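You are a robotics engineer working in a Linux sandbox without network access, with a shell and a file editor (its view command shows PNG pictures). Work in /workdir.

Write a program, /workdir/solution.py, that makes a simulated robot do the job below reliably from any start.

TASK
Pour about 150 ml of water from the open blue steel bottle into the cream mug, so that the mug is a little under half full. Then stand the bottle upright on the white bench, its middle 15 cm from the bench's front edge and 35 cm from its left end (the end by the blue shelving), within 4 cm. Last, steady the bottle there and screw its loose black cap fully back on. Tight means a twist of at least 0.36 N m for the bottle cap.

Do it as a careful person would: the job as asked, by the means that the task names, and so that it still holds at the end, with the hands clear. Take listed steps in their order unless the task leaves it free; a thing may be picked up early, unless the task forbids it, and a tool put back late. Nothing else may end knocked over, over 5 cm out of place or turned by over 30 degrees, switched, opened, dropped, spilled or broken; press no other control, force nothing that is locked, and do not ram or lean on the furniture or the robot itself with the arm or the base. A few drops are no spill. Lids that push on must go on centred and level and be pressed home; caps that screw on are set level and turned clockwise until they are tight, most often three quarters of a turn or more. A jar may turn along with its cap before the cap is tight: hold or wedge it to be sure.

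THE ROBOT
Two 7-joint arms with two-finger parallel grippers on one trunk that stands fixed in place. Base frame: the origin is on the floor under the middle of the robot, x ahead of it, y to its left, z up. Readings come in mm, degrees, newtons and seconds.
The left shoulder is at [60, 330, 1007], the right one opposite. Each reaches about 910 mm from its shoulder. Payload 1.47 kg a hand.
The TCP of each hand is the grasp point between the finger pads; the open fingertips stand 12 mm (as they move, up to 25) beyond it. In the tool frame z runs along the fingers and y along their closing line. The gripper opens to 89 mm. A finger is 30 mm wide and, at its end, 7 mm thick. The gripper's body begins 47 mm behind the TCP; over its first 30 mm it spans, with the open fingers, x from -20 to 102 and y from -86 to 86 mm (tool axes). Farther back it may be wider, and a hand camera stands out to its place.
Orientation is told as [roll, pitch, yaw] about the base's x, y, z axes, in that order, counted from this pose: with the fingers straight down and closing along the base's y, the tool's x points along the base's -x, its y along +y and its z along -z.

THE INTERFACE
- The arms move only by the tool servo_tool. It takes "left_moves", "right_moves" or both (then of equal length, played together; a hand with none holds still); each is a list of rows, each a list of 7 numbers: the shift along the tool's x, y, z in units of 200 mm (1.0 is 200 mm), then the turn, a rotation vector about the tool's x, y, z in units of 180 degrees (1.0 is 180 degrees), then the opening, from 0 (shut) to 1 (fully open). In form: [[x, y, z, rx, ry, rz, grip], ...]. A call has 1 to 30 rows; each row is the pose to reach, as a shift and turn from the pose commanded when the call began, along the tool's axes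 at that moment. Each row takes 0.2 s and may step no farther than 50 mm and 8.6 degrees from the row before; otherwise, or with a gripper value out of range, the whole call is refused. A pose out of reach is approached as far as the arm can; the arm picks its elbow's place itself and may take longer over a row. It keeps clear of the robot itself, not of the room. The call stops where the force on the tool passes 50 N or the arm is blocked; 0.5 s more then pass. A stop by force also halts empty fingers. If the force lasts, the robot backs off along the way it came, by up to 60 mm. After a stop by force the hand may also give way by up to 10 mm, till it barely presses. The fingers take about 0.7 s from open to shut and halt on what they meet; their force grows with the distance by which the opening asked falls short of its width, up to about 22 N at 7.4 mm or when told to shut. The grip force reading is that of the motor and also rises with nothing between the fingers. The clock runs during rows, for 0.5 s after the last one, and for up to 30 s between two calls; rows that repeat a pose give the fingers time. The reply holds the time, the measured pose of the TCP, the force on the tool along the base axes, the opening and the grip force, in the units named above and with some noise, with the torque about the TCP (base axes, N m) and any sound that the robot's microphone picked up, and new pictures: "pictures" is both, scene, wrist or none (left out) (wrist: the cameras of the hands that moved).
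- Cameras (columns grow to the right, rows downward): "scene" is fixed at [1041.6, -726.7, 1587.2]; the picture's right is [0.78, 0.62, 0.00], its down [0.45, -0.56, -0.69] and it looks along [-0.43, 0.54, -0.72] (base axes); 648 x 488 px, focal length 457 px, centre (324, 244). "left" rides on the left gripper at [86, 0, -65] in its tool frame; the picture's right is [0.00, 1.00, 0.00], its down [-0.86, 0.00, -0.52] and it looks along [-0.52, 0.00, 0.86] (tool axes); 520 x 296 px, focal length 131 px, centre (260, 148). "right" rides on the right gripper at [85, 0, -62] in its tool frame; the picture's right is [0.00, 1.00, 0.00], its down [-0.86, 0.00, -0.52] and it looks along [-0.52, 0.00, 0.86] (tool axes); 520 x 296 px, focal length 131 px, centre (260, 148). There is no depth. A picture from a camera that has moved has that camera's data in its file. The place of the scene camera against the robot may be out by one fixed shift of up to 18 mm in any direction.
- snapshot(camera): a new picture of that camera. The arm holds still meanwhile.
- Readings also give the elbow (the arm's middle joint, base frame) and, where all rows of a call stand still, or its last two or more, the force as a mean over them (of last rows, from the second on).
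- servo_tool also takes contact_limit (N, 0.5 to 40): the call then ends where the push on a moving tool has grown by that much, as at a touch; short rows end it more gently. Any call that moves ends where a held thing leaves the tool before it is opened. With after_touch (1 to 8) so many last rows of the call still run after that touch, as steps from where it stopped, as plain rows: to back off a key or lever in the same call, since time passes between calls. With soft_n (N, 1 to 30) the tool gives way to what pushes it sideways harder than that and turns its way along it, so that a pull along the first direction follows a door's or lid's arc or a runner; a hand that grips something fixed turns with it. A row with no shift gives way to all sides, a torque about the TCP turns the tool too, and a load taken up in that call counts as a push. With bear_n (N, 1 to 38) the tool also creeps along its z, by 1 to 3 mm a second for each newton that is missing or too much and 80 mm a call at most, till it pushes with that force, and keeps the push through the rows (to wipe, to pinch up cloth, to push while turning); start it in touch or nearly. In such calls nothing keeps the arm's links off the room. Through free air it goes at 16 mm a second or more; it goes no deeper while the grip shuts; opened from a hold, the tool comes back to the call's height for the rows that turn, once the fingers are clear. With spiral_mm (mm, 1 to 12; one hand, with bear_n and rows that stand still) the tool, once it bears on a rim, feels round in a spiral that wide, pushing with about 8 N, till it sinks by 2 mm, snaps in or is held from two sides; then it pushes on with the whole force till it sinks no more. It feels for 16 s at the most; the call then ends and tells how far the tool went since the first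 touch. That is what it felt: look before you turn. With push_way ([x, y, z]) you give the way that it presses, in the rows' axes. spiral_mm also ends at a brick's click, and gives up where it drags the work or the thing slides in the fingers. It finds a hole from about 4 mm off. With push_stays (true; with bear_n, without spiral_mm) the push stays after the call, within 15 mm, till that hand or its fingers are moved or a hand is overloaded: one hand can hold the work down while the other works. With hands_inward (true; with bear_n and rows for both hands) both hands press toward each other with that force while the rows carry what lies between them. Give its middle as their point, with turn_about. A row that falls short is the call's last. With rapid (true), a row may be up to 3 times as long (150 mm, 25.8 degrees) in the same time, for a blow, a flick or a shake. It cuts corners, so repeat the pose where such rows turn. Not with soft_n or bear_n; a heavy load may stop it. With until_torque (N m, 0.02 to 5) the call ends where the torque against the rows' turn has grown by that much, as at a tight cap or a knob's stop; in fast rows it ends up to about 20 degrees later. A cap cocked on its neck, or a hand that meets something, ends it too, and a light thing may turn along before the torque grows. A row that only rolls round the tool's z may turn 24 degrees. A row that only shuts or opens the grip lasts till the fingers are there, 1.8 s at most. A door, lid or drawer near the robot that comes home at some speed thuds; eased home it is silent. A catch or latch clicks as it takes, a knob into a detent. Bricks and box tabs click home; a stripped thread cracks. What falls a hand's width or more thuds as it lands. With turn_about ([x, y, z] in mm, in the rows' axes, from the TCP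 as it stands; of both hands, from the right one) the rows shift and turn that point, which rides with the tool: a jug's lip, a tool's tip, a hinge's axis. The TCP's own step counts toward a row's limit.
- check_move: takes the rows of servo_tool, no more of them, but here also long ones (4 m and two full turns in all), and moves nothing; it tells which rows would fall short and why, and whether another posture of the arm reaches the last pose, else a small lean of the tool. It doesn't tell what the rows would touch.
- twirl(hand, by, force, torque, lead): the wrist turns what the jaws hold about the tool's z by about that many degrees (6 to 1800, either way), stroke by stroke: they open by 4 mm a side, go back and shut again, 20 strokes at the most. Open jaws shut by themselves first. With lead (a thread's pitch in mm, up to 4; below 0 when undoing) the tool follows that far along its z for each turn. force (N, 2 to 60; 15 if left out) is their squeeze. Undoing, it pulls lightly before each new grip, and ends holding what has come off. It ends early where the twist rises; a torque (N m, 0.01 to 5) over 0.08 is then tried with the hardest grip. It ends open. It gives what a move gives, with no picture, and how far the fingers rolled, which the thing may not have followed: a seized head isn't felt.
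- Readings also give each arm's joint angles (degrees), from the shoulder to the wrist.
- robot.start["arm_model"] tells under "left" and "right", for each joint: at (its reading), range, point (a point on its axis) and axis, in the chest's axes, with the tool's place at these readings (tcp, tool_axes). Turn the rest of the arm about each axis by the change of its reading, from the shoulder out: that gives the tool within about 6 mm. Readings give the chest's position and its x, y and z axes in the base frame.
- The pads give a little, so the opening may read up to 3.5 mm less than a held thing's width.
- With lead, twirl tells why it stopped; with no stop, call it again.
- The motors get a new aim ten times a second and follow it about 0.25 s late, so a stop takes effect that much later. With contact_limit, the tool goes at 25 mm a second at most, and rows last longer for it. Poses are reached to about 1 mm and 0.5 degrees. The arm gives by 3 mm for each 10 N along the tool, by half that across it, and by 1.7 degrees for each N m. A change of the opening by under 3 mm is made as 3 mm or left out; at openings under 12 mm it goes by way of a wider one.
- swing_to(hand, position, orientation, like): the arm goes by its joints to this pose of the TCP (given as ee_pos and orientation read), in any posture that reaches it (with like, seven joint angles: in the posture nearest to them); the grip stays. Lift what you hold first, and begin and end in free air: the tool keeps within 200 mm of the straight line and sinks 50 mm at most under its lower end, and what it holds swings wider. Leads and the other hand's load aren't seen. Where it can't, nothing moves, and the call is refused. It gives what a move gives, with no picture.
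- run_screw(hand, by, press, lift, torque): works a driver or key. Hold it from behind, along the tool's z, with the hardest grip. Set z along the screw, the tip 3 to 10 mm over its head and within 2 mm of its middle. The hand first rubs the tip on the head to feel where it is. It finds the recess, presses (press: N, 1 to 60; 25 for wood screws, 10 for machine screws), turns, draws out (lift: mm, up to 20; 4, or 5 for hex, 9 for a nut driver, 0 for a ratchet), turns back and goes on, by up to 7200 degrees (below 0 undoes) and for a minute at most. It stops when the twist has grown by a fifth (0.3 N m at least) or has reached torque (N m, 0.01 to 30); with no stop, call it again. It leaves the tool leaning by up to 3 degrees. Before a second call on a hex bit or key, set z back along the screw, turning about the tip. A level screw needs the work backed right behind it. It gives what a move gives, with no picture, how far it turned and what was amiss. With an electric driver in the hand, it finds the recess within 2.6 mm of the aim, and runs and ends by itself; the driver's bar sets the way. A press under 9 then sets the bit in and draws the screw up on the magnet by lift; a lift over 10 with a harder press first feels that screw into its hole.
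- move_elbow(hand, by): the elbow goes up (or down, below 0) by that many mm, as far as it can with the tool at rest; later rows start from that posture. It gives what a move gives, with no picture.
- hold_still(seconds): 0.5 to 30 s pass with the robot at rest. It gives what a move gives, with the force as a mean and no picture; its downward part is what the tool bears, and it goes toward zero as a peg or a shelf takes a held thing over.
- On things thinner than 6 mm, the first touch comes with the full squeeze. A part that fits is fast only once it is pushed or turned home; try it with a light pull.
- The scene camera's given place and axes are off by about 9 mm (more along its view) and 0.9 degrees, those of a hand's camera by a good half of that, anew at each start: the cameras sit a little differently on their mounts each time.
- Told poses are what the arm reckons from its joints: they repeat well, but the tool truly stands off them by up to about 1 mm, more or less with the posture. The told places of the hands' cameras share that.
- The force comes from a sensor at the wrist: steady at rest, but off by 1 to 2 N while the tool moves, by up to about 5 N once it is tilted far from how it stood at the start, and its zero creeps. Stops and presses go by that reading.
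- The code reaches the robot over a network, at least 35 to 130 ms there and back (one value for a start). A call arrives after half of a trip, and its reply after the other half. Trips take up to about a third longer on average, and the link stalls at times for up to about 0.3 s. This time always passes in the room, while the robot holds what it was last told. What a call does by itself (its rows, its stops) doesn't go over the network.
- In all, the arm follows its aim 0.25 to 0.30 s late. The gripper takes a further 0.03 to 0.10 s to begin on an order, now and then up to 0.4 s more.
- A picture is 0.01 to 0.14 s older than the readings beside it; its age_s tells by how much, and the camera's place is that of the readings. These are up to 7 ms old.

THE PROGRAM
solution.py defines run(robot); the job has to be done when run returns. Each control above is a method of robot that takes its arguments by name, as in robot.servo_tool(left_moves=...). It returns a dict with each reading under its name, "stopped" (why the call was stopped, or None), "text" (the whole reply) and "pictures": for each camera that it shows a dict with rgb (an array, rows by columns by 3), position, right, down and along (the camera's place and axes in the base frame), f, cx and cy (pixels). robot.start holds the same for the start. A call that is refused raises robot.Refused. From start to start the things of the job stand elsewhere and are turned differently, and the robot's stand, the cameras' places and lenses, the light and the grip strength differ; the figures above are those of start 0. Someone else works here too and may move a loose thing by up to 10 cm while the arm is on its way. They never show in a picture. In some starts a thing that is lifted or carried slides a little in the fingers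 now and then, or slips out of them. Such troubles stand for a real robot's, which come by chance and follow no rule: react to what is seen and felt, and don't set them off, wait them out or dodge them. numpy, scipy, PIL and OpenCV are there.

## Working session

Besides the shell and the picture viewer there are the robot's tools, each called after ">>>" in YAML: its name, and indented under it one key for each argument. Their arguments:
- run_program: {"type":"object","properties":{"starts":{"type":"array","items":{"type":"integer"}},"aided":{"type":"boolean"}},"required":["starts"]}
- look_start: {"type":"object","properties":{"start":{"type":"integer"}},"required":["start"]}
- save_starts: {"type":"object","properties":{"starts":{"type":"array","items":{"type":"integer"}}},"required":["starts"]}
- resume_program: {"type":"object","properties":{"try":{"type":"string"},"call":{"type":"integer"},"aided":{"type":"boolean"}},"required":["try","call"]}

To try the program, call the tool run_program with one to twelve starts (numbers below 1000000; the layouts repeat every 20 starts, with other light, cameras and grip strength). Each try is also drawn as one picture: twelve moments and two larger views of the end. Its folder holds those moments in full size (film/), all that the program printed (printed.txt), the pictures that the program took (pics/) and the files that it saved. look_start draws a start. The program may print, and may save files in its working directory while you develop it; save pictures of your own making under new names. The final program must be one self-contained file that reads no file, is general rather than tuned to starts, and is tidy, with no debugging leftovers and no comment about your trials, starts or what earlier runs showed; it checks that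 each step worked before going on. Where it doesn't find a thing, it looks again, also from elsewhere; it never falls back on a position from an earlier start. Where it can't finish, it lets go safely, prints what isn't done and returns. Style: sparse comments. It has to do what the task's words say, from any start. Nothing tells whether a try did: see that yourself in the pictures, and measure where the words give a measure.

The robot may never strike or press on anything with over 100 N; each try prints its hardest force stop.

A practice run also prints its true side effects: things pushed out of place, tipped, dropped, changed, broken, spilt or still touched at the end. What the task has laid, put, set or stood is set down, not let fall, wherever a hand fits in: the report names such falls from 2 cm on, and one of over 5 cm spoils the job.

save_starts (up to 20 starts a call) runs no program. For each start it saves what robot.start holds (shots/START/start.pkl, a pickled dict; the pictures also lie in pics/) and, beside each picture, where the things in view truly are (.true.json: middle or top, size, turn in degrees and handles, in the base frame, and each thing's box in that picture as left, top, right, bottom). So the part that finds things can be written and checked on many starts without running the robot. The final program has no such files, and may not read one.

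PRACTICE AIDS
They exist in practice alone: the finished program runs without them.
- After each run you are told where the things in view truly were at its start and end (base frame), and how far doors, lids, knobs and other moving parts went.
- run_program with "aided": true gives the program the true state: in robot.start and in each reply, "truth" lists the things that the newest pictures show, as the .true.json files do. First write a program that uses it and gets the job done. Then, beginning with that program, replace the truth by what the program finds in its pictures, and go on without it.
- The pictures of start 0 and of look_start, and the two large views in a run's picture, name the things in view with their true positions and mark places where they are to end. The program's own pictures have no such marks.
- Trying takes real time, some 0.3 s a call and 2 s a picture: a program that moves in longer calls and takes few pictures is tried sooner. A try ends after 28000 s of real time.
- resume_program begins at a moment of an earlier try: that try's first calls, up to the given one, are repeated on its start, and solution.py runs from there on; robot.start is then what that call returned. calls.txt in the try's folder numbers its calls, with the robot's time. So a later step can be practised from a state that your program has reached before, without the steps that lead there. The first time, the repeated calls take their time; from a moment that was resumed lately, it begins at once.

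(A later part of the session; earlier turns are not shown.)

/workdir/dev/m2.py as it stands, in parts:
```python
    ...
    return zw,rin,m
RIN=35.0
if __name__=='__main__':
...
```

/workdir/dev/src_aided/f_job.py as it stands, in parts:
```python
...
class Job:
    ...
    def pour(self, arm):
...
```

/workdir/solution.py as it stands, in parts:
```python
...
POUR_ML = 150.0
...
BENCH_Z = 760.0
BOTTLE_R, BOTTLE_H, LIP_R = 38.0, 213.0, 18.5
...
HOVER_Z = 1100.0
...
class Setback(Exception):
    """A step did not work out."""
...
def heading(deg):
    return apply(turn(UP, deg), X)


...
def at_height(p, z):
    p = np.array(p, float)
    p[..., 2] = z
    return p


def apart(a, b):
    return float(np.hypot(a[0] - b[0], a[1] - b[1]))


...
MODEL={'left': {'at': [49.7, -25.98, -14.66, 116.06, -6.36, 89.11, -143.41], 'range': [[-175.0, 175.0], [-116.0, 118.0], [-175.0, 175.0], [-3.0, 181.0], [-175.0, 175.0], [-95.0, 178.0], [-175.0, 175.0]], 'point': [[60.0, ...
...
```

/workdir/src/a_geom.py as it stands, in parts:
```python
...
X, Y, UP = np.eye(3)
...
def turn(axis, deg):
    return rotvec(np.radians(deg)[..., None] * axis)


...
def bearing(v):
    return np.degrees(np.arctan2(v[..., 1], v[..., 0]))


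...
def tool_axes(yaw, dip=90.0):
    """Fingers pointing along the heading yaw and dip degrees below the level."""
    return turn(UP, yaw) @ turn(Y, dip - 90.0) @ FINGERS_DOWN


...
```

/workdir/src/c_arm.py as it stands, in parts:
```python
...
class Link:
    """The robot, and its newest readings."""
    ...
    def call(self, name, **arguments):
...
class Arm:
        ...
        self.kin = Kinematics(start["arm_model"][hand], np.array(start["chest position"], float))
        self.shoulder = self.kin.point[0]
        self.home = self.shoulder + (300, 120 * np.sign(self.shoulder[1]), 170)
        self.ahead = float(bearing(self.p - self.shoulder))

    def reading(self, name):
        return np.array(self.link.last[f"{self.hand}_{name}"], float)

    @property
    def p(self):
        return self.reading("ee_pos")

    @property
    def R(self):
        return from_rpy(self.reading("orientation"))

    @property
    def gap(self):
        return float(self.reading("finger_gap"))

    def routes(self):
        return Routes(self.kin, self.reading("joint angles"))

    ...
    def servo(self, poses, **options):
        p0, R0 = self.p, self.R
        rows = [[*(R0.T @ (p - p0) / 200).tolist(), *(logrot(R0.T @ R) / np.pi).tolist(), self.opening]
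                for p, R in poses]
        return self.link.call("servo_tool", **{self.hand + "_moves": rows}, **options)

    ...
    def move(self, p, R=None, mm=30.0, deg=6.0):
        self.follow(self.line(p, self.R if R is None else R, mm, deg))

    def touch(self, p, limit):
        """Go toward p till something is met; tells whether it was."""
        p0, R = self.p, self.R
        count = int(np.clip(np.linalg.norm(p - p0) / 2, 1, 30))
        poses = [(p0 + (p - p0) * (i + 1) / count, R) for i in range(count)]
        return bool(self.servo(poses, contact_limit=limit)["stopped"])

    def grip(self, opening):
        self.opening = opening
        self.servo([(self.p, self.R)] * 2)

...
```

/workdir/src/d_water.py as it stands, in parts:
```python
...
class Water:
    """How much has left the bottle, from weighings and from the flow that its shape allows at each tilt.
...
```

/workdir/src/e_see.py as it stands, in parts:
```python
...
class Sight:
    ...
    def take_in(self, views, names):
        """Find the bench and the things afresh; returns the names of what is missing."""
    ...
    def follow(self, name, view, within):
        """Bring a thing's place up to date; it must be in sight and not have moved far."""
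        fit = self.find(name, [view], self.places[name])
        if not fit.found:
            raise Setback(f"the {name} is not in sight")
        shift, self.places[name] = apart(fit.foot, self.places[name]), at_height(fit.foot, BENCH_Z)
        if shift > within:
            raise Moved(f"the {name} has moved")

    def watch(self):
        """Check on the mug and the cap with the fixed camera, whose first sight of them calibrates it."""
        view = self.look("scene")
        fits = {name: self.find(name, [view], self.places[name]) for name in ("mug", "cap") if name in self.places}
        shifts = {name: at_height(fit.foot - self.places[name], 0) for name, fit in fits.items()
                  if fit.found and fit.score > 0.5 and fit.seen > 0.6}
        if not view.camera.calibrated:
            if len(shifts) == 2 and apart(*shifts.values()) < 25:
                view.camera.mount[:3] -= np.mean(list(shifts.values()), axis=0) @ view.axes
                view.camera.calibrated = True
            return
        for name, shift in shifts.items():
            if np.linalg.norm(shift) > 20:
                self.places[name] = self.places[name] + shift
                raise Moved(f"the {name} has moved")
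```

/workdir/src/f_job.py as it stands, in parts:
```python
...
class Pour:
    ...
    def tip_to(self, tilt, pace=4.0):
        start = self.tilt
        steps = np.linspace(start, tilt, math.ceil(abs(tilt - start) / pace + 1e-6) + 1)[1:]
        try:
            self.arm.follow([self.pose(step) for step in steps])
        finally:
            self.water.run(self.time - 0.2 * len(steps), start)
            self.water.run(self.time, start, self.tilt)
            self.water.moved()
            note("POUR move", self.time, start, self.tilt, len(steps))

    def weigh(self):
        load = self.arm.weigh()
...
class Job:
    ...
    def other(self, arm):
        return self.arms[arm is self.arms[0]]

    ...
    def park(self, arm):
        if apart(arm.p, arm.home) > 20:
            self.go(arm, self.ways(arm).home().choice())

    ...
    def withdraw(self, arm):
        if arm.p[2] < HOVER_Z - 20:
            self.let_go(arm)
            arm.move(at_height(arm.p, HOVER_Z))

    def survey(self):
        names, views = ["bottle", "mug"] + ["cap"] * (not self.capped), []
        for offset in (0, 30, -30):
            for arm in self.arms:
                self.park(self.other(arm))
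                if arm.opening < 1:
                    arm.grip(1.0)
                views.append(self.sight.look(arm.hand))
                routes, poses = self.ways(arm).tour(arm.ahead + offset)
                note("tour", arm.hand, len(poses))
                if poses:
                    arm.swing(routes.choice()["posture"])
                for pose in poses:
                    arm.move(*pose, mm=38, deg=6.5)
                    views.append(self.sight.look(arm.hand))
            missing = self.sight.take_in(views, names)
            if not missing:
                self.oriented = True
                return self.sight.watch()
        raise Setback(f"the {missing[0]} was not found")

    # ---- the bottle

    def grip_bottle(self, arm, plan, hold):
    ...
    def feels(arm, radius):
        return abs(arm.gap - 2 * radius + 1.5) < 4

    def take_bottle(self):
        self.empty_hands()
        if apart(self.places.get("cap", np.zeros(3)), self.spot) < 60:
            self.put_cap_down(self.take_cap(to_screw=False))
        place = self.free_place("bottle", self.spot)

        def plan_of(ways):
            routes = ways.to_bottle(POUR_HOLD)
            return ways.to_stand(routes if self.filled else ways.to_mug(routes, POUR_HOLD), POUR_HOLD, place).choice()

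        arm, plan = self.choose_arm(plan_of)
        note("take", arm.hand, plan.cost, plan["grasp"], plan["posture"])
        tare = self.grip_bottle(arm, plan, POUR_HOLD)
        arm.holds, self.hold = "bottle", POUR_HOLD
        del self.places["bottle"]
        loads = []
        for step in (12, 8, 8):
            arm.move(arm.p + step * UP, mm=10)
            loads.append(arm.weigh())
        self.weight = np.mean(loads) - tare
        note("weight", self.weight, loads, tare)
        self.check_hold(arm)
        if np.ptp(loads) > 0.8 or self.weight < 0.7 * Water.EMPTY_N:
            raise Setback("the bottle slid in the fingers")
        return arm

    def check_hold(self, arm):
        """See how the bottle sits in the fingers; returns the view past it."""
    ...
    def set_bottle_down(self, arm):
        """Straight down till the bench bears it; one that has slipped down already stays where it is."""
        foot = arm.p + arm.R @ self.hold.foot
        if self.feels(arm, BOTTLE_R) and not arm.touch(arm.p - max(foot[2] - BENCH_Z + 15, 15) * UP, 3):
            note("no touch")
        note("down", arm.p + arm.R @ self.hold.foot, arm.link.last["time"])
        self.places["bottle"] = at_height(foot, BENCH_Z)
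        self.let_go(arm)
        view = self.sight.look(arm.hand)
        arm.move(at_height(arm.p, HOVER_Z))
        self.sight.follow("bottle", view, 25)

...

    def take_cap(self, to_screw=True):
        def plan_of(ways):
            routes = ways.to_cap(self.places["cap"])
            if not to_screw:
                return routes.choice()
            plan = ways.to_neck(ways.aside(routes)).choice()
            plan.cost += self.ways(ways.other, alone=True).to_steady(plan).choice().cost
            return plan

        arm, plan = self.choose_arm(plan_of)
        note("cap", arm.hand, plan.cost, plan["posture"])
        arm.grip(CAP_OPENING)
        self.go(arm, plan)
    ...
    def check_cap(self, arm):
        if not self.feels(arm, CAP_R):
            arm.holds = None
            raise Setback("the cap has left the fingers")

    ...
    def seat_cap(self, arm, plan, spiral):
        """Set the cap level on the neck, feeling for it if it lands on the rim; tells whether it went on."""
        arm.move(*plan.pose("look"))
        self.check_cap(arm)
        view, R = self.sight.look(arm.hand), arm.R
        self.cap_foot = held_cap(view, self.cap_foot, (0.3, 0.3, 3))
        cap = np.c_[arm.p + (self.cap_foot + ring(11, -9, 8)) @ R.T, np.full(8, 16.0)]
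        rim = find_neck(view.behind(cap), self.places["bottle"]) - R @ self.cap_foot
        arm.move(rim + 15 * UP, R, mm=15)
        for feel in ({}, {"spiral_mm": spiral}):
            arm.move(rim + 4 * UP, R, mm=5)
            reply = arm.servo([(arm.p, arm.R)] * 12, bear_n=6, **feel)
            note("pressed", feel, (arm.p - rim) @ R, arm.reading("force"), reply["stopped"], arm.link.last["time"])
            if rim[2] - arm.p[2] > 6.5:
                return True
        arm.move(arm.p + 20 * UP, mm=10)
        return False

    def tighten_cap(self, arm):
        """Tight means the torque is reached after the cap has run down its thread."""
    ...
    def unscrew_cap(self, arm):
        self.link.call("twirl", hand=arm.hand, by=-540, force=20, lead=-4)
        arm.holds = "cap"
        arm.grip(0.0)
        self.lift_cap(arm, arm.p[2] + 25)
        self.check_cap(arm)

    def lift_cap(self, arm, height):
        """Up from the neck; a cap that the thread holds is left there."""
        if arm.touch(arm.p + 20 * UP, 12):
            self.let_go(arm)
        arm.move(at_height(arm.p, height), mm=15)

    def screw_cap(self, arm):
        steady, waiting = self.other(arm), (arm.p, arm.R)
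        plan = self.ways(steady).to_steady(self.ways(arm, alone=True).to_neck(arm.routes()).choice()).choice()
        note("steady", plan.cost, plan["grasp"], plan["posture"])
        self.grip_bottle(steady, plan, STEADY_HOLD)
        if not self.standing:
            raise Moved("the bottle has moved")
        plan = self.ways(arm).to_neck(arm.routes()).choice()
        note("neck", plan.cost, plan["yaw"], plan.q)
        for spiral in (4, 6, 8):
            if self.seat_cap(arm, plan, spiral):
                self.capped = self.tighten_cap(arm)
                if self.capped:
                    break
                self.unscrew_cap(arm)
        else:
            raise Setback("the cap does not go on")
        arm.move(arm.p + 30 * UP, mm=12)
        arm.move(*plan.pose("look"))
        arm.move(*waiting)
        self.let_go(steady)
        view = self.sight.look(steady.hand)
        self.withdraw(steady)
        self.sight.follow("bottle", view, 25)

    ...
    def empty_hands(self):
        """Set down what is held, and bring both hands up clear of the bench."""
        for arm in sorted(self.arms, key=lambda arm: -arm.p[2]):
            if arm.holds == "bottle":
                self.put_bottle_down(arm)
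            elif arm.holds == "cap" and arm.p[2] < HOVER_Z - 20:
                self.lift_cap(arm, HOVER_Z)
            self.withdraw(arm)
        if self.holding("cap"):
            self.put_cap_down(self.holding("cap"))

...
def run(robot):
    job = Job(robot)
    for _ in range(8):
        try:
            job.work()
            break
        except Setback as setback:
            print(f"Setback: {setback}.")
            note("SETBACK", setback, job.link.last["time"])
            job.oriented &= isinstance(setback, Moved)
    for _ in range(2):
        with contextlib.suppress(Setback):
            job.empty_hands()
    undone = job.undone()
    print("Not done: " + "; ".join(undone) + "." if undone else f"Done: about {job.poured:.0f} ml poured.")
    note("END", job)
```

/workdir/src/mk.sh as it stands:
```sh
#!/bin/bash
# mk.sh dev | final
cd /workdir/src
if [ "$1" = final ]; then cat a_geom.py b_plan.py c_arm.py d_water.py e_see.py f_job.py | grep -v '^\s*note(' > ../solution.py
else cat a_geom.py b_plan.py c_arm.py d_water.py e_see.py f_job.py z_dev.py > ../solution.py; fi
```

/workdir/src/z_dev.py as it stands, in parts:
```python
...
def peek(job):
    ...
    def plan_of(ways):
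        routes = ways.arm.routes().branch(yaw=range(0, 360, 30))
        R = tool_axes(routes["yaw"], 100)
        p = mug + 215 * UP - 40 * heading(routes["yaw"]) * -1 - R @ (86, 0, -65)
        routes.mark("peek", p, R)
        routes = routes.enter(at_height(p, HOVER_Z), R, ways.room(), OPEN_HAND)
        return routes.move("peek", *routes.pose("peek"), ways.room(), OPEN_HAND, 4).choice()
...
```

```bash
cd /workdir/runs; sed -e 's/\["left joints.*//' -e 's/stopped in row . (left hand)://' -e 's/; the commanded pose.*//' 017_start0/printed.txt | cut -c1-190
```

```text
(1.5, 0) 2 6 [ 1.8 -0.5  4.4] [  1.    0.5 -11.2] [-0.8 -0.6  0.7] [650.7 200.5 851.8] 6.8  it sank and bears again, or is held from two sides
(-1.5, 0) 2 6 [-1.8  0.3  3.5] [ -0.4   0.8 -11.4] [ 0.1 -0.1  0.8] [650.8 200.7 851.6] 12.7  it sank and bears again, or is held from two sides
(0, 1.5) 3 6 [-0.1  1.5  4.5] [ -0.1   0.1 -11.3] [-0.5  0.5  1.6] [650.8 200.7 851.4] 6.5  it sank and bears again, or is held from two sides
(0, -1.5) 3 6 [-0.2 -2.1  4.4] [ -0.6   1.7 -11.4] [-0.3 -1.1  1.1] [650.6 201.2 851.3] 7.6  it sank and bears again, or is held from two sides
(2, 2) 4 6 [1.8 2.1 3.4] [ -0.2   2.4 -11.3] [-0.5 -1.1  0.7] [650.3 201.7 851.2] 7.3  it sank and bears again, or is held from two sides
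(-2, -2) 4 6 [-1.4 -2.   3.8] [  0.4   1.8 -11.3] [-0.9 -0.6  0.5] [650.5 201.7 851.2] 8.0  it sank and bears again, or is held from two sides
(-2, 2) 4 6 [-2.5  2.1  4.8] [ -0.5   1.4 -11.5] [0.6 0.5 0.9] [650.5 201.6 850.9] 18.4  it sank and bears again, or is held from two sides
(2, -2) 4 6 [ 2.2 -2.   4.3] [  1.1   2.5 -11.3] [-0.6 -0.6  0.3] [650.8 201.8 850.9] 11.5  it sank and bears again, or is held from two sides
(0, 0) 3 6 [ 0.5 -0.5  4.5] [  0.9   2.4 -11.3] [-0.9 -0.7  1.2] [650.7 201.8 850.7] 6.9  it sank and bears again, or is held from two sides
(-3.5, 0) 6 6 [-3.3  0.5  4.5] [  0.4   0.7 -11.3] [-0.6  0.8  0.9] [650.7 201.3 850.6] 9.0  it sank and bears again, or is held from two sides
(0, 3.5) 6 6 [-0.1  4.4  3.4] [ -1.2   1.  -11.2] [0.2 0.8 1. ] [650.2 201.4 850.6] 6.4  it sank and bears again, or is held from two sides
(1.5, 0) 3 3 [ 1.7 -0.2  5. ] [  0.4   2.  -11.2] [-0.3 -0.6  1.2] [650.6 201.5 850.3] 7.5  it sank and bears again, or is held from two sides
(-1.5, 0) 3 3 [-1.3 -0.2  4.4] [ -0.4   2.3 -11.2] [ 0.1 -0.6  0.7] [650.5 201.9 850.2] 5.7  it sank and bears again, or is held from two sides
(0, -2) 3 10 [ 0.9 -1.8  4.1] [ 0.3 -3.8  0.1] [1.7 1.7 7.3] [650.1 201.7 849.9] 17.4 None 
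```

```bash
cd /workdir/dev; cat > x4.py <<'E'

def note(*w): print(*[np.round(x,1) if isinstance(x,(np.ndarray,float)) else x for x in w])
def run(robot):
    robot.start["arm_model"]=MODEL
    link=Link(robot); arm=Arm(link,"left"); arm.opening=0.0; st=Arm(link,"right")
    R=tool_axes(float(bearing(-arm.R[:,0]))); c=np.array([652.0,201.3,999.5])
    def show(tag,r): note(tag,arm.p-c,arm.reading("orientation"),arm.reading("force"),arm.gap,st.p,link.last["time"],r.get("fingers rolled"),r.get("sound"),(r["stopped"] or "None")[-90:])
    for tilt in (0,5,9):
        Rt=turn(X,float(tilt))@R; t=c-26.5*UP-Rt@(0,0,26.5)+(1.5,0,5+tilt*.3)
        arm.move(t,Rt,mm=5); arm.move(t,Rt,mm=5)
        show("press %d"%tilt,arm.servo([(arm.p,arm.R)]*12,bear_n=6))
        if arm.p[2]>c[2]-6.5: show("spiral",arm.servo([(arm.p,arm.R)]*3,bear_n=6,spiral_mm=5))
        if arm.p[2]<c[2]-3:
            show("twirl",link.call("twirl",hand="left",by=720,force=20,torque=0.58,lead=4))
            r=link.call("twirl",hand="left",by=-540,force=20,lead=-4); show("undo",r); print([l for l in r["text"].split("\n") if not l.startswith(("left_","right_","chest","time"))])
            arm.grip(0.0)
        note(arm.touch(arm.p+20*UP,12),arm.p-c,arm.gap)
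        link.call("snapshot",camera="left")
E
../src/mkx.sh a_geom.py b_plan.py c_arm.py ../dev/x4.py
```

```text
(no output)
```

>>> resume_program:
  try: "015_start0"
  call: 171

```text
start 0: the program ran to its end; ended at 407 s after 25 calls; force stops 0; side effects: bottle is still touched; bottle/cap is still touched; picture: runs/018_start0/film.png
truly, at the start (base frame, mm): steel water bottle middle [591.0, -17.0, 866.0], turned 102.0 degrees; mug middle [576.0, -208.0, 807.0], turned -16.0 degrees; white bench front top [635.0, -20.0, 760.0], turned -90.0 degrees; bottle cap middle [570.0, 100.0, 769.0], turned -90.0 degrees
truly, at the end (base frame, mm): steel water bottle middle [651.0, 200.0, 867.0], turned 132.0 degrees; mug middle [576.0, -208.0, 807.0], turned -16.0 degrees; white bench front top [635.0, -20.0, 760.0], turned -90.0 degrees; bottle cap middle [649.0, 198.0, 993.0], turned -53.0 degrees; nail brush middle [805.0, 200.0, 777.0], turned -66.0 degrees; sponge middle [808.0, 340.0, 776.0]; sticker backing card middle [815.0, 60.0, 761.0], turned -90.0 degrees; detector switch middle [868.0, 50.0, 796.0], slid to 0.0 (shut 0.0, open 16.0); pen middle [810.0, -60.0, 765.0], turned -10.0 degrees; detector test piece middle [840.0, 470.0, 764.0], turned -10.0 degrees; needle detector middle [1000.0, 200.0, 792.0], turned -90.0 degrees; bundle ticket middle [970.0, -75.0, 760.0], turned 0.0 degrees
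truly, parts that move: detector switch slides from 0 (shut) to 16 (open) mm: 0 at the start, 0 to 0 on the way, 0 at the end
press 0 [ 2.1 -0.2  0.1] [   0.3    0.2 -154.9] [0.2 0.6 6.2] 45.6 [650.5 200.3 851.8] 214.8 None None None
spiral [  0.    0.6 -11.4] [ 5.000e-01  1.000e-01 -1.552e+02] [-1.  -1.   0.5] 45.6 [650.7 200.4 851.8] 220.9 None None ank and bears again, or is held from two sides; the commanded pose is now the measured one
twirl [ -0.4  -0.1 -14.9] [  0.5   0.5 163.6] [-0.2  0.   0.1] 67.5 [650.5 200.4 851.4] 247.0 268.0 None the twist at the wrist rose to the torque asked for
undo [-2.2  0.2 -5. ] [  0.6  -0.5 -16. ] [-0.3  0.1  0. ] 45.6 [650.7 200.5 851.5] 276.9 -361.0 None it has come off its thread and is still held
['fingers rolled: -361.0', 'strokes: 4', 'stopped: it has come off its thread and is still held']
False [-2.  -0.1 15. ] 45.6
press 5 [ 1.  -2.6  1. ] [  -4.     2.5 -155.2] [-0.7 -0.7  6.5] 45.6 [650.6 200.4 851.4] 291.8 None None None
spiral [ -1.4  -0.6 -10. ] [  -3.7    3.6 -153.8] [-0.6 -1.   0.9] 45.6 [650.5 200.8 851.5] 304.6 None None ank and bears again, or is held from two sides; the commanded pose is now the measured one
twirl [-0.2 -0.4 -8.9] [  -3.5    3.6 -159.3] [0.  0.3 0.5] 68.0 [651.  200.7 851.4] 352.3 459.0 None the twist at the wrist rose to the torque asked for
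undo [-7.8 -1.4  1.7] [  4.7   0.5 -29.1] [-0.3  0.1  0.4] 45.1 [651.5 200.5 852.2] 383.9 -311.0 None it has come off its thread and is still held
['fingers rolled: -311.0', 'strokes: 4', 'stopped: it has come off its thread and is still held']
False [-8.  -1.4 21.9] 45.1
press 9 [ 0.9 -4.7  7.1] [  -8.1    3.8 -155. ] [-0.9 -1.4  5.5] 45.1 [651.5 200.7 852.2] 397.6 None None None
spiral [-1.2 -5.3 -2. ] [  -8.7    6.2 -156. ] [0.  0.6 0.9] 45.1 [652.  200.4 851.9] 404.4 None None ank and bears again, or is held from two sides; the commanded pose is now the measured one
False [-1.3 -5.8 17.9] 45.1
```

```bash
cd /workdir/src; cat > /workdir/dev/ed.py <<'E'
def sub(path,*pairs):
    s=open('/workdir/src/'+path).read()
    for a,b in zip(pairs[::2],pairs[1::2]):
        assert s.count(a)==1,(s.count(a),a)
        s=s.replace(a,b)
    open('/workdir/src/'+path,'w').write(s)
E
PYTHONPATH=/workdir/dev python3 - <<'E'
from ed import sub
sub('e_see.py',
'''        if shift > within:
            raise Moved''','''        if shift > within:
            self.cameras["scene"].calibrated = False
            raise Moved''',
'''            if len(shifts) == 2 and apart(*shifts.values()) < 25:''','''            if shifts and np.ptp(list(shifts.values()), axis=0).max() < 25:''')
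sub('f_job.py',
'''        arm.move(rim + 15 * UP, R, mm=15)
        for feel in ({}, {"spiral_mm": spiral}):
            arm.move(rim + 4 * UP, R, mm=5)
            reply = arm.servo([(arm.p, arm.R)] * 12, bear_n=6, **feel)
''','''        for height in (15, 4, 4):
            arm.move(rim + height * UP, R, mm=12)
        for rows, feel in ((12, {}), (3, {"spiral_mm": spiral})):
            reply = arm.servo([(arm.p, arm.R)] * rows, bear_n=6, **feel)
''',
'''        self.lift_cap(arm, arm.p[2] + 25)
        self.check_cap(arm)

    def lift_cap(self, arm, height):''','''
    def lift_cap(self, arm):''',
'''        arm.move(at_height(arm.p, height), mm=15)''','''        arm.move(at_height(arm.p, HOVER_Z), mm=15)''',
'''        for spiral in (4, 6, 8):
            if self.seat_cap(arm, plan, spiral):
                self.capped = self.tighten_cap(arm)
                if self.capped:
                    break
                self.unscrew_cap(arm)
        else:
            raise Setback("the cap does not go on")
''','''        if not any(self.seat_cap(arm, plan, spiral) for spiral in (5, 6, 8)):
            raise Setback("the cap does not go onto the neck")
        self.capped = self.tighten_cap(arm)
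        if not self.capped:
            self.unscrew_cap(arm)
            raise Setback("the cap did not run down its thread")
''',
'''                self.lift_cap(arm, HOVER_Z)
            self.withdraw(arm)
''','''                self.lift_cap(arm)
            self.withdraw(arm)
            if self.other(arm).low and not self.other(arm).holds:
                self.park(arm)
''',
'''elif arm.holds == "cap" and arm.p[2] < HOVER_Z - 20:''','''elif arm.holds == "cap" and arm.low:''',
'''        if arm.p[2] < HOVER_Z - 20:
''','''        if arm.low:
''',
'''            missing = self.sight.take_in(views, names)
            if not missing:
                self.oriented = True
                return self.sight.watch()
        raise Setback(f"the {missing[0]} was not found")
''','''            missing = self.sight.take_in(views, names)
            if not missing:
                break
        if missing not in ([], ["cap"]):
            raise Setback(f"the {missing[0]} was not found")
        self.oriented = True
        self.sight.watch()
''',
'''    def take_cap(self, to_screw=True):
''','''    def take_cap(self, to_screw=True):
        if "cap" not in self.places:
            raise Setback("the cap was not found")

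''',
'''        finally:
            pour.tip_to(0)
            self.poured += pour.water.poured
            self.weight -= pour.water.poured * Water.N_PER_ML
            self.filled |= self.poured > POUR_ML - 15
''','''        finally:
            with contextlib.suppress(Setback):
                pour.tip_to(0)
            self.poured += pour.water.poured
            self.weight -= pour.water.poured * Water.N_PER_ML
            self.filled |= self.poured > POUR_ML - 15
''',
'''        self.check_hold(arm)

    def stand_bottle''','''        if pour.tilt > 5:
            raise Setback("the bottle did not come back upright")
        self.check_hold(arm)

    def stand_bottle''',
'''        foot = arm.p + arm.R @ self.hold.foot
        if self.feels(arm, BOTTLE_R) and not arm.touch(arm.p - max(foot[2] - BENCH_Z + 15, 15) * UP, 3):
            note("no touch")
''','''        start, foot = arm.p, arm.p + arm.R @ self.hold.foot
        if self.feels(arm, BOTTLE_R) and not arm.touch(start - max(foot[2] - BENCH_Z + 15, 15) * UP, 3):
            arm.move(start)
            raise Setback("the bottle did not meet the bench")
''',
'''    job = Job(robot)
    for _ in range(8):
''','''    job, setbacks = Job(robot), []
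    while len(setbacks) < 12 and all(setbacks.count(words) < 4 for words in setbacks):
''',
'''            print(f"Setback: {setback}.")
''','''            print(f"Setback: {setback}.")
            setbacks.append(str(setback))
''')
sub('c_arm.py','''    def routes(self):''','''    @property
    def low(self):
        return self.p[2] < HOVER_Z - 20

    def routes(self):''')
sub('z_dev.py','R = tool_axes(routes["yaw"], 100)','R = tool_axes(routes["yaw"], 90)','''p = mug + 215 * UP - 40 * heading(routes["yaw"]) * -1 - R @ (86, 0, -65)''','''p = mug + 225 * UP + 115 * R[..., 0] - R @ (86, 0, -65)''')
E
./mk.sh dev; python3 -c "exec(open('/workdir/solution.py').read())"
```

```text
(no output)
```

>>> run_program:
  starts: [1001,1002,1003,1004,1005,1006,1007,1008,1009,1010,1011,1016]

```text
start 1001: the program ran to its end; ended at 328 s after 254 calls; force stops 0; side effects: none; picture: runs/019_start1001/film.png
truly, at the start (base frame, mm): steel water bottle middle [618.0, -125.0, 866.0], turned -135.0 degrees; mug middle [681.0, -431.0, 807.0], turned -3.0 degrees; white bench front top [635.0, -70.0, 760.0], turned -90.0 degrees
truly, at the end (base frame, mm): steel water bottle middle [597.0, -221.0, 866.0], turned -139.0 degrees; mug middle [681.0, -431.0, 807.0], turned -3.0 degrees; white bench front top [635.0, -70.0, 760.0], turned -90.0 degrees; boot tongue middle [864.0, -333.0, 868.0], turned to -0.0 degrees (shut 0.0, open 75.0); count key middle [860.0, -535.0, 816.0], slid to -0.0 (shut 0.0, open 6.0); boot upper middle [868.0, -331.0, 827.0], turned -86.0 degrees; zero key middle [860.0, -567.0, 816.0], slid to -0.0 (shut 0.0, open 6.0)
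truly, parts that move: boot tongue turns from 0 (shut) to 75 (open) degrees: -0 at the start, -0 to -0 on the way, -0 at the end; detector switch slides from 0 (shut) to 16 (open) mm: 0 at the start, 0 to 0 on the way, 0 at the end; count key slides from 0 (shut) to 6 (open) mm: -0 at the start, -0 to -0 on the way, -0 at the end; zero key slides from 0 (shut) to 6 (open) mm: -0 at the start, -0 to -0 on the way, -0 at the end
Setback: the bottle is not where the fingers took it.
Setback: the bottle is not in sight.
Setback: the bottle is not in sight.
Setback: the bottle is not in sight.
Setback: the bottle is not in sight.
Not done: pouring 150 ml (0 ml are in the mug); standing the bottle on its spot; screwing the cap on.

start 1002: the program ran to its end; ended at 270 s after 194 calls; force stops 0; side effects: none; picture: runs/019_start1002/film.png
truly, at the start (base frame, mm): steel water bottle middle [632.0, 78.0, 866.0], turned -147.0 degrees; mug middle [555.0, -202.0, 807.0], turned -30.0 degrees; white bench front top [585.0, -20.0, 760.0], turned -90.0 degrees; bottle cap middle [520.0, 100.0, 769.0], turned -90.0 degrees
truly, at the end (base frame, mm): steel water bottle middle [600.0, 201.0, 866.0], turned -150.0 degrees; mug middle [555.0, -202.0, 807.0], turned -30.0 degrees; white bench front top [585.0, -20.0, 760.0], turned -90.0 degrees; boot tongue middle [814.0, -283.0, 868.0], turned to -0.0 degrees (shut 0.0, open 75.0); boot upper middle [819.0, -281.0, 827.0], turned -86.0 degrees; bottle cap middle [600.0, 201.0, 968.0], turned -53.0 degrees; pen middle [760.0, -60.0, 765.0], turned -10.0 degrees
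truly, parts that move: detector switch slides from 0 (shut) to 16 (open) mm: 0 at the start, 0 to 0 on the way, 0 at the end; boot tongue turns from 0 (shut) to 75 (open) degrees: -0 at the start, -0 to -0 on the way, -0 at the end; count key slides from 0 (shut) to 6 (open) mm: -0 at the start, -0 to -0 on the way, -0 at the end; zero key slides from 0 (shut) to 6 (open) mm: -0 at the start, -0 to -0 on the way, -0 at the end
Done: about 153 ml poured.

start 1003: the program ran to its end; ended at 272 s after 193 calls; force stops 0; side effects: none; picture: runs/019_start1003/film.png
truly, at the start (base frame, mm): steel water bottle middle [645.0, -23.0, 866.0], turned -150.0 degrees; mug middle [660.0, -174.0, 807.0], turned -39.0 degrees; white bench front top [635.0, -20.0, 760.0], turned -90.0 degrees; bottle cap middle [570.0, 100.0, 769.0], turned -90.0 degrees
truly, at the end (base frame, mm): steel water bottle middle [649.0, 196.0, 866.0], turned -109.0 degrees; mug middle [660.0, -174.0, 807.0], turned -39.0 degrees; white bench front top [635.0, -20.0, 760.0], turned -90.0 degrees; boot tongue middle [864.0, -283.0, 868.0], turned to -0.0 degrees (shut 0.0, open 75.0); boot upper middle [869.0, -281.0, 827.0], turned -86.0 degrees; pen middle [810.0, -60.0, 765.0], turned -10.0 degrees; bottle cap middle [649.0, 196.0, 967.0], turned 18.0 degrees; detector switch middle [868.0, 50.0, 796.0], slid to 0.0 (shut 0.0, open 16.0)
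truly, parts that move: detector switch slides from 0 (shut) to 16 (open) mm: 0 at the start, 0 to 0 on the way, 0 at the end; boot tongue turns from 0 (shut) to 75 (open) degrees: -0 at the start, -0 to -0 on the way, -0 at the end; count key slides from 0 (shut) to 6 (open) mm: -0 at the start, -0 to -0 on the way, -0 at the end; zero key slides from 0 (shut) to 6 (open) mm: -0 at the start, -0 to -0 on the way, -0 at the end
Done: about 145 ml poured.

start 1004: the program ran to its end; ended at 511 s after 412 calls; force stops 0; side effects: none; picture: runs/019_start1004/film.png
truly, at the start (base frame, mm): steel water bottle middle [775.0, -38.0, 866.0], turned -87.0 degrees; mug middle [677.0, -182.0, 807.0], turned 96.0 degrees; white bench front top [685.0, -70.0, 760.0], turned -90.0 degrees
truly, at the end (base frame, mm): steel water bottle middle [775.0, -38.0, 866.0], turned -87.0 degrees; mug middle [677.0, -182.0, 807.0], turned 96.0 degrees; white bench front top [685.0, -70.0, 760.0], turned -90.0 degrees; boot tongue middle [914.0, -333.0, 868.0], turned to -0.0 degrees (shut 0.0, open 75.0)
truly, parts that move: boot tongue turns from 0 (shut) to 75 (open) degrees: -0 at the start, -0 to -0 on the way, -0 at the end
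Setback: the bench was not found.
Setback: the bench was not found.
Setback: the bench was not found.
Setback: the bench was not found.
Not done: pouring 150 ml (0 ml are in the mug); standing the bottle on its spot; screwing the cap on.

start 1005: the program ran to its end; ended at 305 s after 222 calls; force stops 0; side effects: none; picture: runs/019_start1005/film.png
truly, at the start (base frame, mm): steel water bottle middle [782.0, 44.0, 866.0], turned 179.0 degrees; mug middle [622.0, -129.0, 807.0], turned 29.0 degrees; white bench front top [685.0, -20.0, 760.0], turned -90.0 degrees
truly, at the end (base frame, mm): steel water bottle middle [701.0, 199.0, 866.0], turned -156.0 degrees; mug middle [622.0, -129.0, 807.0], turned 29.0 degrees; white bench front top [685.0, -20.0, 760.0], turned -90.0 degrees; bottle cap middle [701.0, 199.0, 968.0], turned 38.0 degrees; boot tongue middle [914.0, -283.0, 868.0], turned to -0.0 degrees (shut 0.0, open 75.0); pen middle [860.0, -60.0, 765.0], turned -10.0 degrees; boot upper middle [919.0, -281.0, 827.0], turned -86.0 degrees
truly, parts that move: detector switch slides from 0 (shut) to 16 (open) mm: 0 at the start, 0 to 0 on the way, 0 at the end; boot tongue turns from 0 (shut) to 75 (open) degrees: -0 at the start, -0 to -0 on the way, -0 at the end; count key slides from 0 (shut) to 6 (open) mm: -0 at the start, -0 to -0 on the way, -0 at the end
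Done: about 152 ml poured.

start 1006: the program ran to its end; ended at 272 s after 196 calls; force stops 0; side effects: none; picture: runs/019_start1006/film.png
truly, at the start (base frame, mm): steel water bottle middle [564.0, -194.0, 866.0], turned 103.0 degrees; mug middle [666.0, -200.0, 807.0], turned 89.0 degrees; white bench front top [635.0, -70.0, 760.0], turned -90.0 degrees; bottle cap middle [570.0, 50.0, 769.0], turned -90.0 degrees
truly, at the end (base frame, mm): steel water bottle middle [649.0, 153.0, 866.0], turned 132.0 degrees; mug middle [666.0, -200.0, 807.0], turned 89.0 degrees; white bench front top [635.0, -70.0, 760.0], turned -90.0 degrees; boot tongue middle [864.0, -333.0, 868.0], turned to -0.0 degrees (shut 0.0, open 75.0); boot upper middle [869.0, -331.0, 827.0], turned -86.0 degrees; pen middle [810.0, -110.0, 765.0], turned -10.0 degrees; bottle cap middle [649.0, 153.0, 968.0], turned 27.0 degrees; detector switch middle [868.0, 0.0, 796.0], slid to 0.0 (shut 0.0, open 16.0)
truly, parts that move: boot tongue turns from 0 (shut) to 75 (open) degrees: -0 at the start, -0 to -0 on the way, -0 at the end; detector switch slides from 0 (shut) to 16 (open) mm: 0 at the start, 0 to 0 on the way, 0 at the end; count key slides from 0 (shut) to 6 (open) mm: -0 at the start, -0 to -0 on the way, -0 at the end; zero key slides from 0 (shut) to 6 (open) mm: -0 at the start, -0 to -0 on the way, -0 at the end
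Done: about 141 ml poured.

start 1007: the program ran to its end; ended at 254 s after 189 calls; force stops 0; side effects: none; picture: runs/019_start1007/film.png
truly, at the start (base frame, mm): steel water bottle middle [592.0, -77.0, 866.0], turned -163.0 degrees; mug middle [756.0, 98.0, 807.0], turned 71.0 degrees; white bench front top [685.0, 30.0, 760.0], turned -90.0 degrees; bottle cap middle [620.0, 150.0, 769.0], turned -90.0 degrees
truly, at the end (base frame, mm): steel water bottle middle [700.0, 249.0, 866.0], turned -167.0 degrees; mug middle [756.0, 98.0, 807.0], turned 71.0 degrees; white bench front top [685.0, 30.0, 760.0], turned -90.0 degrees; bottle cap middle [700.0, 249.0, 968.0], turned 25.0 degrees; nail brush middle [855.0, 250.0, 777.0], turned -66.0 degrees; sponge middle [858.0, 390.0, 776.0]; sticker backing card middle [865.0, 110.0, 761.0], turned -90.0 degrees; detector switch middle [918.0, 100.0, 796.0], slid to 0.0 (shut 0.0, open 16.0); detector test piece middle [890.0, 520.0, 764.0], turned -10.0 degrees
truly, parts that move: boot tongue turns from 0 (shut) to 75 (open) degrees: -0 at the start, -0 to -0 on the way, -0 at the end; detector switch slides from 0 (shut) to 16 (open) mm: 0 at the start, 0 to 0 on the way, 0 at the end
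Done: about 152 ml poured.

start 1008: the program ran to its end; ended at 334 s after 245 calls; force stops 0; side effects: none; picture: runs/019_start1008/film.png
truly, at the start (base frame, mm): steel water bottle middle [519.0, 1.0, 866.0], turned -174.0 degrees; mug middle [513.0, -269.0, 807.0], turned -154.0 degrees; white bench front top [585.0, -20.0, 760.0], turned -90.0 degrees; bottle cap middle [520.0, 100.0, 769.0], turned -90.0 degrees
truly, at the end (base frame, mm): steel water bottle middle [600.0, 199.0, 866.0], turned -150.0 degrees; mug middle [513.0, -269.0, 807.0], turned -154.0 degrees; white bench front top [585.0, -20.0, 760.0], turned -90.0 degrees; boot tongue middle [814.0, -283.0, 868.0], turned to -0.0 degrees (shut 0.0, open 75.0); boot upper middle [819.0, -281.0, 827.0], turned -86.0 degrees; bottle cap middle [600.0, 199.0, 968.0], turned 16.0 degrees; pen middle [760.0, -60.0, 765.0], turned -10.0 degrees
truly, parts that move: detector switch slides from 0 (shut) to 16 (open) mm: 0 at the start, 0 to 0 on the way, 0 at the end; boot tongue turns from 0 (shut) to 75 (open) degrees: -0 at the start, -0 to -0 on the way, -0 at the end; count key slides from 0 (shut) to 6 (open) mm: -0 at the start, -0 to -0 on the way, -0 at the end; zero key slides from 0 (shut) to 6 (open) mm: -0 at the start, -0 to -0 on the way, -0 at the end
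Setback: the cap is not in sight.
Done: about 159 ml poured.

start 1009: the program ran to its end; ended at 274 s after 196 calls; force stops 0; side effects: none; picture: runs/019_start1009/film.png
truly, at the start (base frame, mm): steel water bottle middle [720.0, -141.0, 866.0], turned 74.0 degrees; mug middle [688.0, -435.0, 807.0], turned -142.0 degrees; white bench front top [635.0, -20.0, 760.0], turned -90.0 degrees; bottle cap middle [570.0, 100.0, 769.0], turned -90.0 degrees
truly, at the end (base frame, mm): steel water bottle middle [649.0, 201.0, 866.0], turned 102.0 degrees; mug middle [688.0, -435.0, 807.0], turned -142.0 degrees; white bench front top [635.0, -20.0, 760.0], turned -90.0 degrees; boot tongue middle [864.0, -283.0, 868.0], turned to -0.0 degrees (shut 0.0, open 75.0); count key middle [860.0, -485.0, 816.0], slid to -0.0 (shut 0.0, open 6.0); zero key middle [860.0, -517.0, 816.0], slid to -0.0 (shut 0.0, open 6.0); boot upper middle [869.0, -281.0, 827.0], turned -86.0 degrees; bottle cap middle [649.0, 201.0, 968.0], turned -44.0 degrees
truly, parts that move: boot tongue turns from 0 (shut) to 75 (open) degrees: -0 at the start, -0 to -0 on the way, -0 at the end; detector switch slides from 0 (shut) to 16 (open) mm: 0 at the start, 0 to 0 on the way, 0 at the end; count key slides from 0 (shut) to 6 (open) mm: -0 at the start, -0 to -0 on the way, -0 at the end; zero key slides from 0 (shut) to 6 (open) mm: -0 at the start, -0 to -0 on the way, -0 at the end; boot tongue turns from 0 (shut) to 75 (open) degrees: -0 at the start, -0 to -0 on the way, -0 at the end; boot tongue turns from 0 (shut) to 75 (open) degrees: -0 at the start, -0 to -0 on the way, -0 at the end
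Done: about 147 ml poured.

start 1010: the program ran to its end; ended at 269 s after 192 calls; force stops 0; side effects: none; picture: runs/019_start1010/film.png
truly, at the start (base frame, mm): steel water bottle middle [638.0, -61.0, 866.0], turned -3.0 degrees; mug middle [644.0, -201.0, 807.0], turned 168.0 degrees; white bench front top [635.0, 30.0, 760.0], turned -90.0 degrees; bottle cap middle [570.0, 150.0, 769.0], turned -90.0 degrees
truly, at the end (base frame, mm): steel water bottle middle [653.0, 254.0, 866.0], turned 29.0 degrees; mug middle [644.0, -201.0, 807.0], turned 168.0 degrees; white bench front top [635.0, 30.0, 760.0], turned -90.0 degrees; boot tongue middle [864.0, -233.0, 868.0], turned to -0.0 degrees (shut 0.0, open 75.0); boot upper middle [869.0, -231.0, 827.0], turned -86.0 degrees; bottle cap middle [653.0, 254.0, 968.0], turned 22.0 degrees; count key middle [860.0, -435.0, 816.0], slid to -0.0 (shut 0.0, open 6.0); zero key middle [860.0, -467.0, 816.0], slid to -0.0 (shut 0.0, open 6.0); pen middle [810.0, -10.0, 765.0], turned -10.0 degrees
truly, parts that move: boot tongue turns from 0 (shut) to 75 (open) degrees: -0 at the start, -0 to -0 on the way, -0 at the end; detector switch slides from 0 (shut) to 16 (open) mm: 0 at the start, 0 to 0 on the way, 0 at the end; count key slides from 0 (shut) to 6 (open) mm: -0 at the start, -0 to -0 on the way, -0 at the end; zero key slides from 0 (shut) to 6 (open) mm: -0 at the start, -0 to -0 on the way, -0 at the end
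Done: about 152 ml poured.

start 1011: the program ran to its end; ended at 259 s after 185 calls; force stops 0; side effects: none; picture: runs/019_start1011/film.png
truly, at the start (base frame, mm): steel water bottle middle [606.0, -52.0, 866.0], turned -40.0 degrees; mug middle [721.0, -200.0, 807.0], turned 88.0 degrees; white bench front top [635.0, -20.0, 760.0], turned -90.0 degrees; bottle cap middle [570.0, 100.0, 769.0], turned -90.0 degrees
truly, at the end (base frame, mm): steel water bottle middle [653.0, 207.0, 866.0], turned -18.0 degrees; mug middle [721.0, -200.0, 807.0], turned 88.0 degrees; white bench front top [635.0, -20.0, 760.0], turned -90.0 degrees; bottle cap middle [653.0, 207.0, 968.0], turned 23.0 degrees; nail brush middle [805.0, 200.0, 777.0], turned -66.0 degrees; sponge middle [808.0, 340.0, 776.0]; detector test piece middle [840.0, 470.0, 764.0], turned -10.0 degrees; sticker backing card middle [815.0, 60.0, 761.0], turned -90.0 degrees
truly, parts that move: boot tongue turns from 0 (shut) to 75 (open) degrees: -0 at the start, -0 to -0 on the way, -0 at the end; detector switch slides from 0 (shut) to 16 (open) mm: 0 at the start, 0 to 0 on the way, 0 at the end; count key slides from 0 (shut) to 6 (open) mm: -0 at the start, -0 to -0 on the way, -0 at the end
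Done: about 154 ml poured.

start 1016: the program ran to its end; ended at 268 s after 202 calls; force stops 0; side effects: none; picture: runs/019_start1016/film.png
truly, at the start (base frame, mm): steel water bottle middle [334.0, -383.0, 866.0], turned -134.0 degrees; mug middle [142.0, -794.0, 807.0], turned -161.0 degrees; white bench front top [400.0, -428.0, 760.0], turned -135.0 degrees; pen middle [495.0, -580.0, 765.0], turned -55.0 degrees; sticker backing card middle [583.0, -498.0, 761.0], turned -135.0 degrees; bottle cap middle [438.0, -297.0, 769.0], turned -135.0 degrees; boot tongue middle [376.0, -776.0, 868.0], turned to -0.0 degrees (shut 0.0, open 75.0); nail brush middle [675.0, -392.0, 777.0], turned -111.0 degrees
truly, at the end (base frame, mm): steel water bottle middle [567.0, -280.0, 866.0], turned -95.0 degrees; mug middle [142.0, -794.0, 807.0], turned -161.0 degrees; white bench front top [400.0, -428.0, 760.0], turned -135.0 degrees; count key middle [230.0, -916.0, 816.0], slid to -0.0 (shut 0.0, open 6.0); zero key middle [207.0, -938.0, 816.0], slid to -0.0 (shut 0.0, open 6.0); boot tongue middle [376.0, -776.0, 868.0], turned to -0.0 degrees (shut 0.0, open 75.0); boot upper middle [381.0, -777.0, 827.0], turned -131.0 degrees
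truly, parts that move: boot tongue turns from 0 (shut) to 75 (open) degrees: -0 at the start, -0 to -0 on the way, -0 at the end; detector switch slides from 0 (shut) to 16 (open) mm: 0 at the start, 0 to 0 on the way, 0 at the end; count key slides from 0 (shut) to 6 (open) mm: -0 at the start, -0 to -0 on the way, -0 at the end; zero key slides from 0 (shut) to 6 (open) mm: -0 at the start, -0 to -0 on the way, -0 at the end; boot tongue turns from 0 (shut) to 75 (open) degrees: -0 at the start, -0 to -0 on the way, -0 at the end; boot tongue turns from 0 (shut) to 75 (open) degrees: -0 at the start, -0 to -0 on the way, -0 at the end
Done: about 143 ml poured.
```

```bash
cd /workdir/runs; head -42 019_start1001/notes.txt | cut -c1-150; echo; head -24 019_start1004/notes.txt; echo; grep -B4 -A12 SETBACK 019_start1008/notes.txt; grep -h "pressed\|twirl" 019*/notes.txt | cut -c1-100; cd ../dev; sed -i 's/^RIN=35.0/RIN=36.0/' m2.py; python3 m2.py 019 2>/dev/null
```

```text
tour left 5
tour right 5
fingers [ 1.24 -0.86  0.47] 51 [ 0.01 -4.23 -2.76 -0.44  0.05 -0.39]
fingers [-0.72  0.66 -1.89] 39 [-0.05 -0.85 -5.34 -0.11  0.2   0.07]
bench [499.71 500.89 760.  ] 0.05 99 [0.26 0.25 0.03]
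   find bottle 12 [ 619.2  -124.45  759.43] 46 76 1118 True
   find mug 12 [ 665.75 -428.99  759.75] 63 67 787 True
   find cap 12 [569.19  50.46 759.88] 92 100 1200 True
   find mug 1 [ 646.02 -417.56  759.99] 41 45 100 True
   find cap 1 [552.97  60.53 760.01] 79 100 100 True
   costs [('right', 0.52)]
take right 0.52 65.17 [  49.39    1.48  -60.82  127.56   99.39   80.31 -128.93]
   find mug 1 [ 661.33 -427.57  759.99] 43 46 100 True
   find cap 1 [569.2   50.46 760.01] 79 100 100 True
   find bottle 1 [ 620.3  -119.24  759.89] 33 74 66 True
   find bottle 1 [ 618.64 -123.22  760.  ] 76 91 100 True
   find bottle 1 [ 618.35 -123.33  760.36] 72 77 95 True
   find bottle 1 [ 618.4  -123.76  760.33] 64 67 82 True
weight 4.83 [5.08, 5.14, 5.01] 0.25
   held [-117.35   -0.     -0.19] 0.17 59 73 True 74.0
to mug 0.27 1.0 42.61 [ 572.13 -326.92  912.35]
   held [-153.78    0.     -2.55] 2.58 27 66 False 74.0
SETBACK the bottle is not where the fingers took it 82.8
to stand 0.13 56.19 [ 595.44 -223.86  912.35]
down [ 597.04 -223.06  781.95] 87.2
   find bottle 1 [ 598.66 -219.02  759.92] 75 94 100 True
tour left 5
tour right 5
bench [499.61 501.83 760.  ] 0.05 100 [0.26 0.26 0.03]
   find bottle 12 [ 599.24 -222.25  759.56] 50 80 989 True
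   find mug 12 [ 664.67 -428.27  759.74] 65 69 530 True
   find cap 12 [569.19  50.24 759.93] 89 100 1100 True
   find mug 1 [ 661.99 -427.45  759.99] 42 42 100 True
   find cap 1 [569.2   50.44 760.01] 79 100 100 True
   costs [('right', 0.47)]
take right 0.47 56.29 [  43.74  -14.79  -62.79  135.16   89.6    69.83 -130.  ]
   find mug 1 [ 659.72 -428.01  760.  ] 40 44 100 True
   find cap 1 [569.22  50.44 760.01] 79 100 100 True
   find bottle 1 [ 600.21 -216.6   759.9 ] 29 72 67 False
SETBACK the bottle is not in sight 148.0
tour left 5
tour right 5

tour left 5
tour right 5
fingers [-0.6  -0.2  -0.03] 49 [-3.82 -5.   -3.55  0.02 -0.44  0.61]
fingers [ 0.32 -0.13 -0.49] 45 [-0.59 -3.67 -0.72  0.31 -0.14  0.13]
bench [550.04 501.13 760.  ] -0.03 55 [0.31 0.28 0.03]
tour left 5
tour right 5
bench [550.84 501.4  760.  ] -0.04 59 [0.22 0.18 0.02]
tour left 5
tour right 5
bench [550.49 501.54 760.  ] -0.04 59 [0.19 0.15 0.02]
SETBACK the bench was not found 126.4
tour left 5
tour right 5
bench [550.28 501.46 760.  ] -0.02 54 [0.29 0.25 0.03]
tour left 5
tour right 5
bench [550.87 501.44 760.  ] -0.04 58 [0.21 0.17 0.02]
tour left 5
tour right 5
bench [550.59 501.54 760.  ] -0.05 58 [0.18 0.15 0.02]
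SETBACK the bench was not found 253.1
tour left 5
tour right 5

cap left 0.69 [ 57.2  -19.73 -24.73 112.88  -8.15  85.21 134.45]
   find cap 1 [520.83  99.77 760.02] 80 100 100 True
   find cap 1 [520.47  99.74 760.06] 77 100 100 True
   find cap 1 [520.42  99.81 760.11] 37 91 100 False
SETBACK the cap is not in sight 174.7
tour left 5
tour right 5
bench [452.61 550.29 760.  ] -0.26 99 [0.3  0.28 0.03]
   find bottle 12 [600.97 198.95 758.7 ] 60 82 891 True
   find mug 12 [ 527.85 -260.59  760.  ] 60 54 945 True
   find cap 12 [519.97  99.32 759.93] 93 100 1079 True
   find mug 1 [ 529.69 -262.54  759.99] 58 69 59 True
   find cap 1 [518.54 100.34 760.01] 80 100 100 True
   costs [('left', 0.61)]
cap left 0.57 [ 52.22 -19.07 -20.84 112.95  -6.7   85.    33.02]
   find cap 1 [520.52  98.68 760.01] 80 100 100 True
   find cap 1 [520.15  99.01 760.07] 80 100 100 True
pressed {} [0.91 0.25 9.69] [0.5 1.5 6.8] None 214.4
twirl 2.4 the twist at the wrist rose to the torque asked for 256.0 67.6 None 241.2
pressed {} [ 0.09  0.03 12.22] [-0.3  0.6  5.5] None 215.3
twirl 2.6 the twist at the wrist rose to the torque asked for 278.0 67.2 None 242.0
pressed {} [ 0.54 -0.2  11.25] [-2.   1.4  6.4] None 249.6
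twirl 1.8 the twist at the wrist rose to the torque asked for 251.0 67.3 None 276.2
pressed {} [0.22 0.04 0.74] [0.2 0.7 6.5] None 213.8
pressed {'spiral_mm': 5} [-1.88  0.52 12.23] [0.4 0.5 0.4] stopped in row 3 (left hand): it sank and
twirl 2.8 the twist at the wrist rose to the torque asked for 256.0 67.5 None 245.3
pressed {} [-0.34  0.39 10.97] [-2.7  0.9  6.3] None 212.8
twirl 2.0 the twist at the wrist rose to the torque asked for 260.0 66.5 None 239.3
pressed {} [-0.03 -0.25 11.47] [0.8 0.  4.2] None 278.0
twirl 2.5 the twist at the wrist rose to the torque asked for 274.0 67.3 None 304.4
pressed {} [ 0.37 -0.12 11.09] [ 1.4 -0.2  3.8] None 217.9
twirl 2.0 the twist at the wrist rose to the torque asked for 271.0 67.5 None 244.5
pressed {} [ 0.69  0.13 11.36] [0.  0.8 5. ] None 213.6
twirl 2.6 the twist at the wrist rose to the torque asked for 261.0 67.3 None 239.9
pressed {} [ 0.46 -0.32 11.39] [-2.4  1.8  7.3] None 217.5
twirl 1.9 the twist at the wrist rose to the torque asked for 271.0 67.7 None 244.0
pressed {} [-0.41 -0.34 12.09] [-0.3 -0.5  5.6] None 210.1
twirl 3.0 the twist at the wrist rose to the torque asked for 250.0 67.2 None 236.3
019_start1001 [78.64 34.84  0.35] []
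019_start1002 [47.8  35.58  0.26] [['153.1', '339.66', '0.41']]
019_start1003 [47.48 36.19  0.21] [['144.83', '335.49', '0.41']]
019_start1004 None []
019_start1005 [48.34 36.07  0.29] [['152.38', '307.96', '0.57']]
019_start1006 [43.09 35.96  0.27] [['140.73', '299.82', '0.62']]
019_start1007 None [['151.62', '303.91', '0.56']]
019_start1008 [44.99 35.23  0.33] [['159.15', '332.89', '0.48']]
019_start1009 [43.2  35.27  0.14] [['147.34', '345.83', '0.43']]
019_start1010 [47.94 35.98  0.2 ] [['151.99', '332.98', '0.44']]
019_start1011 None [['153.7', '327.31', '0.53']]
019_start1016 [43.34 35.2   0.22] [['142.61', '324.05', '0.45']]
```

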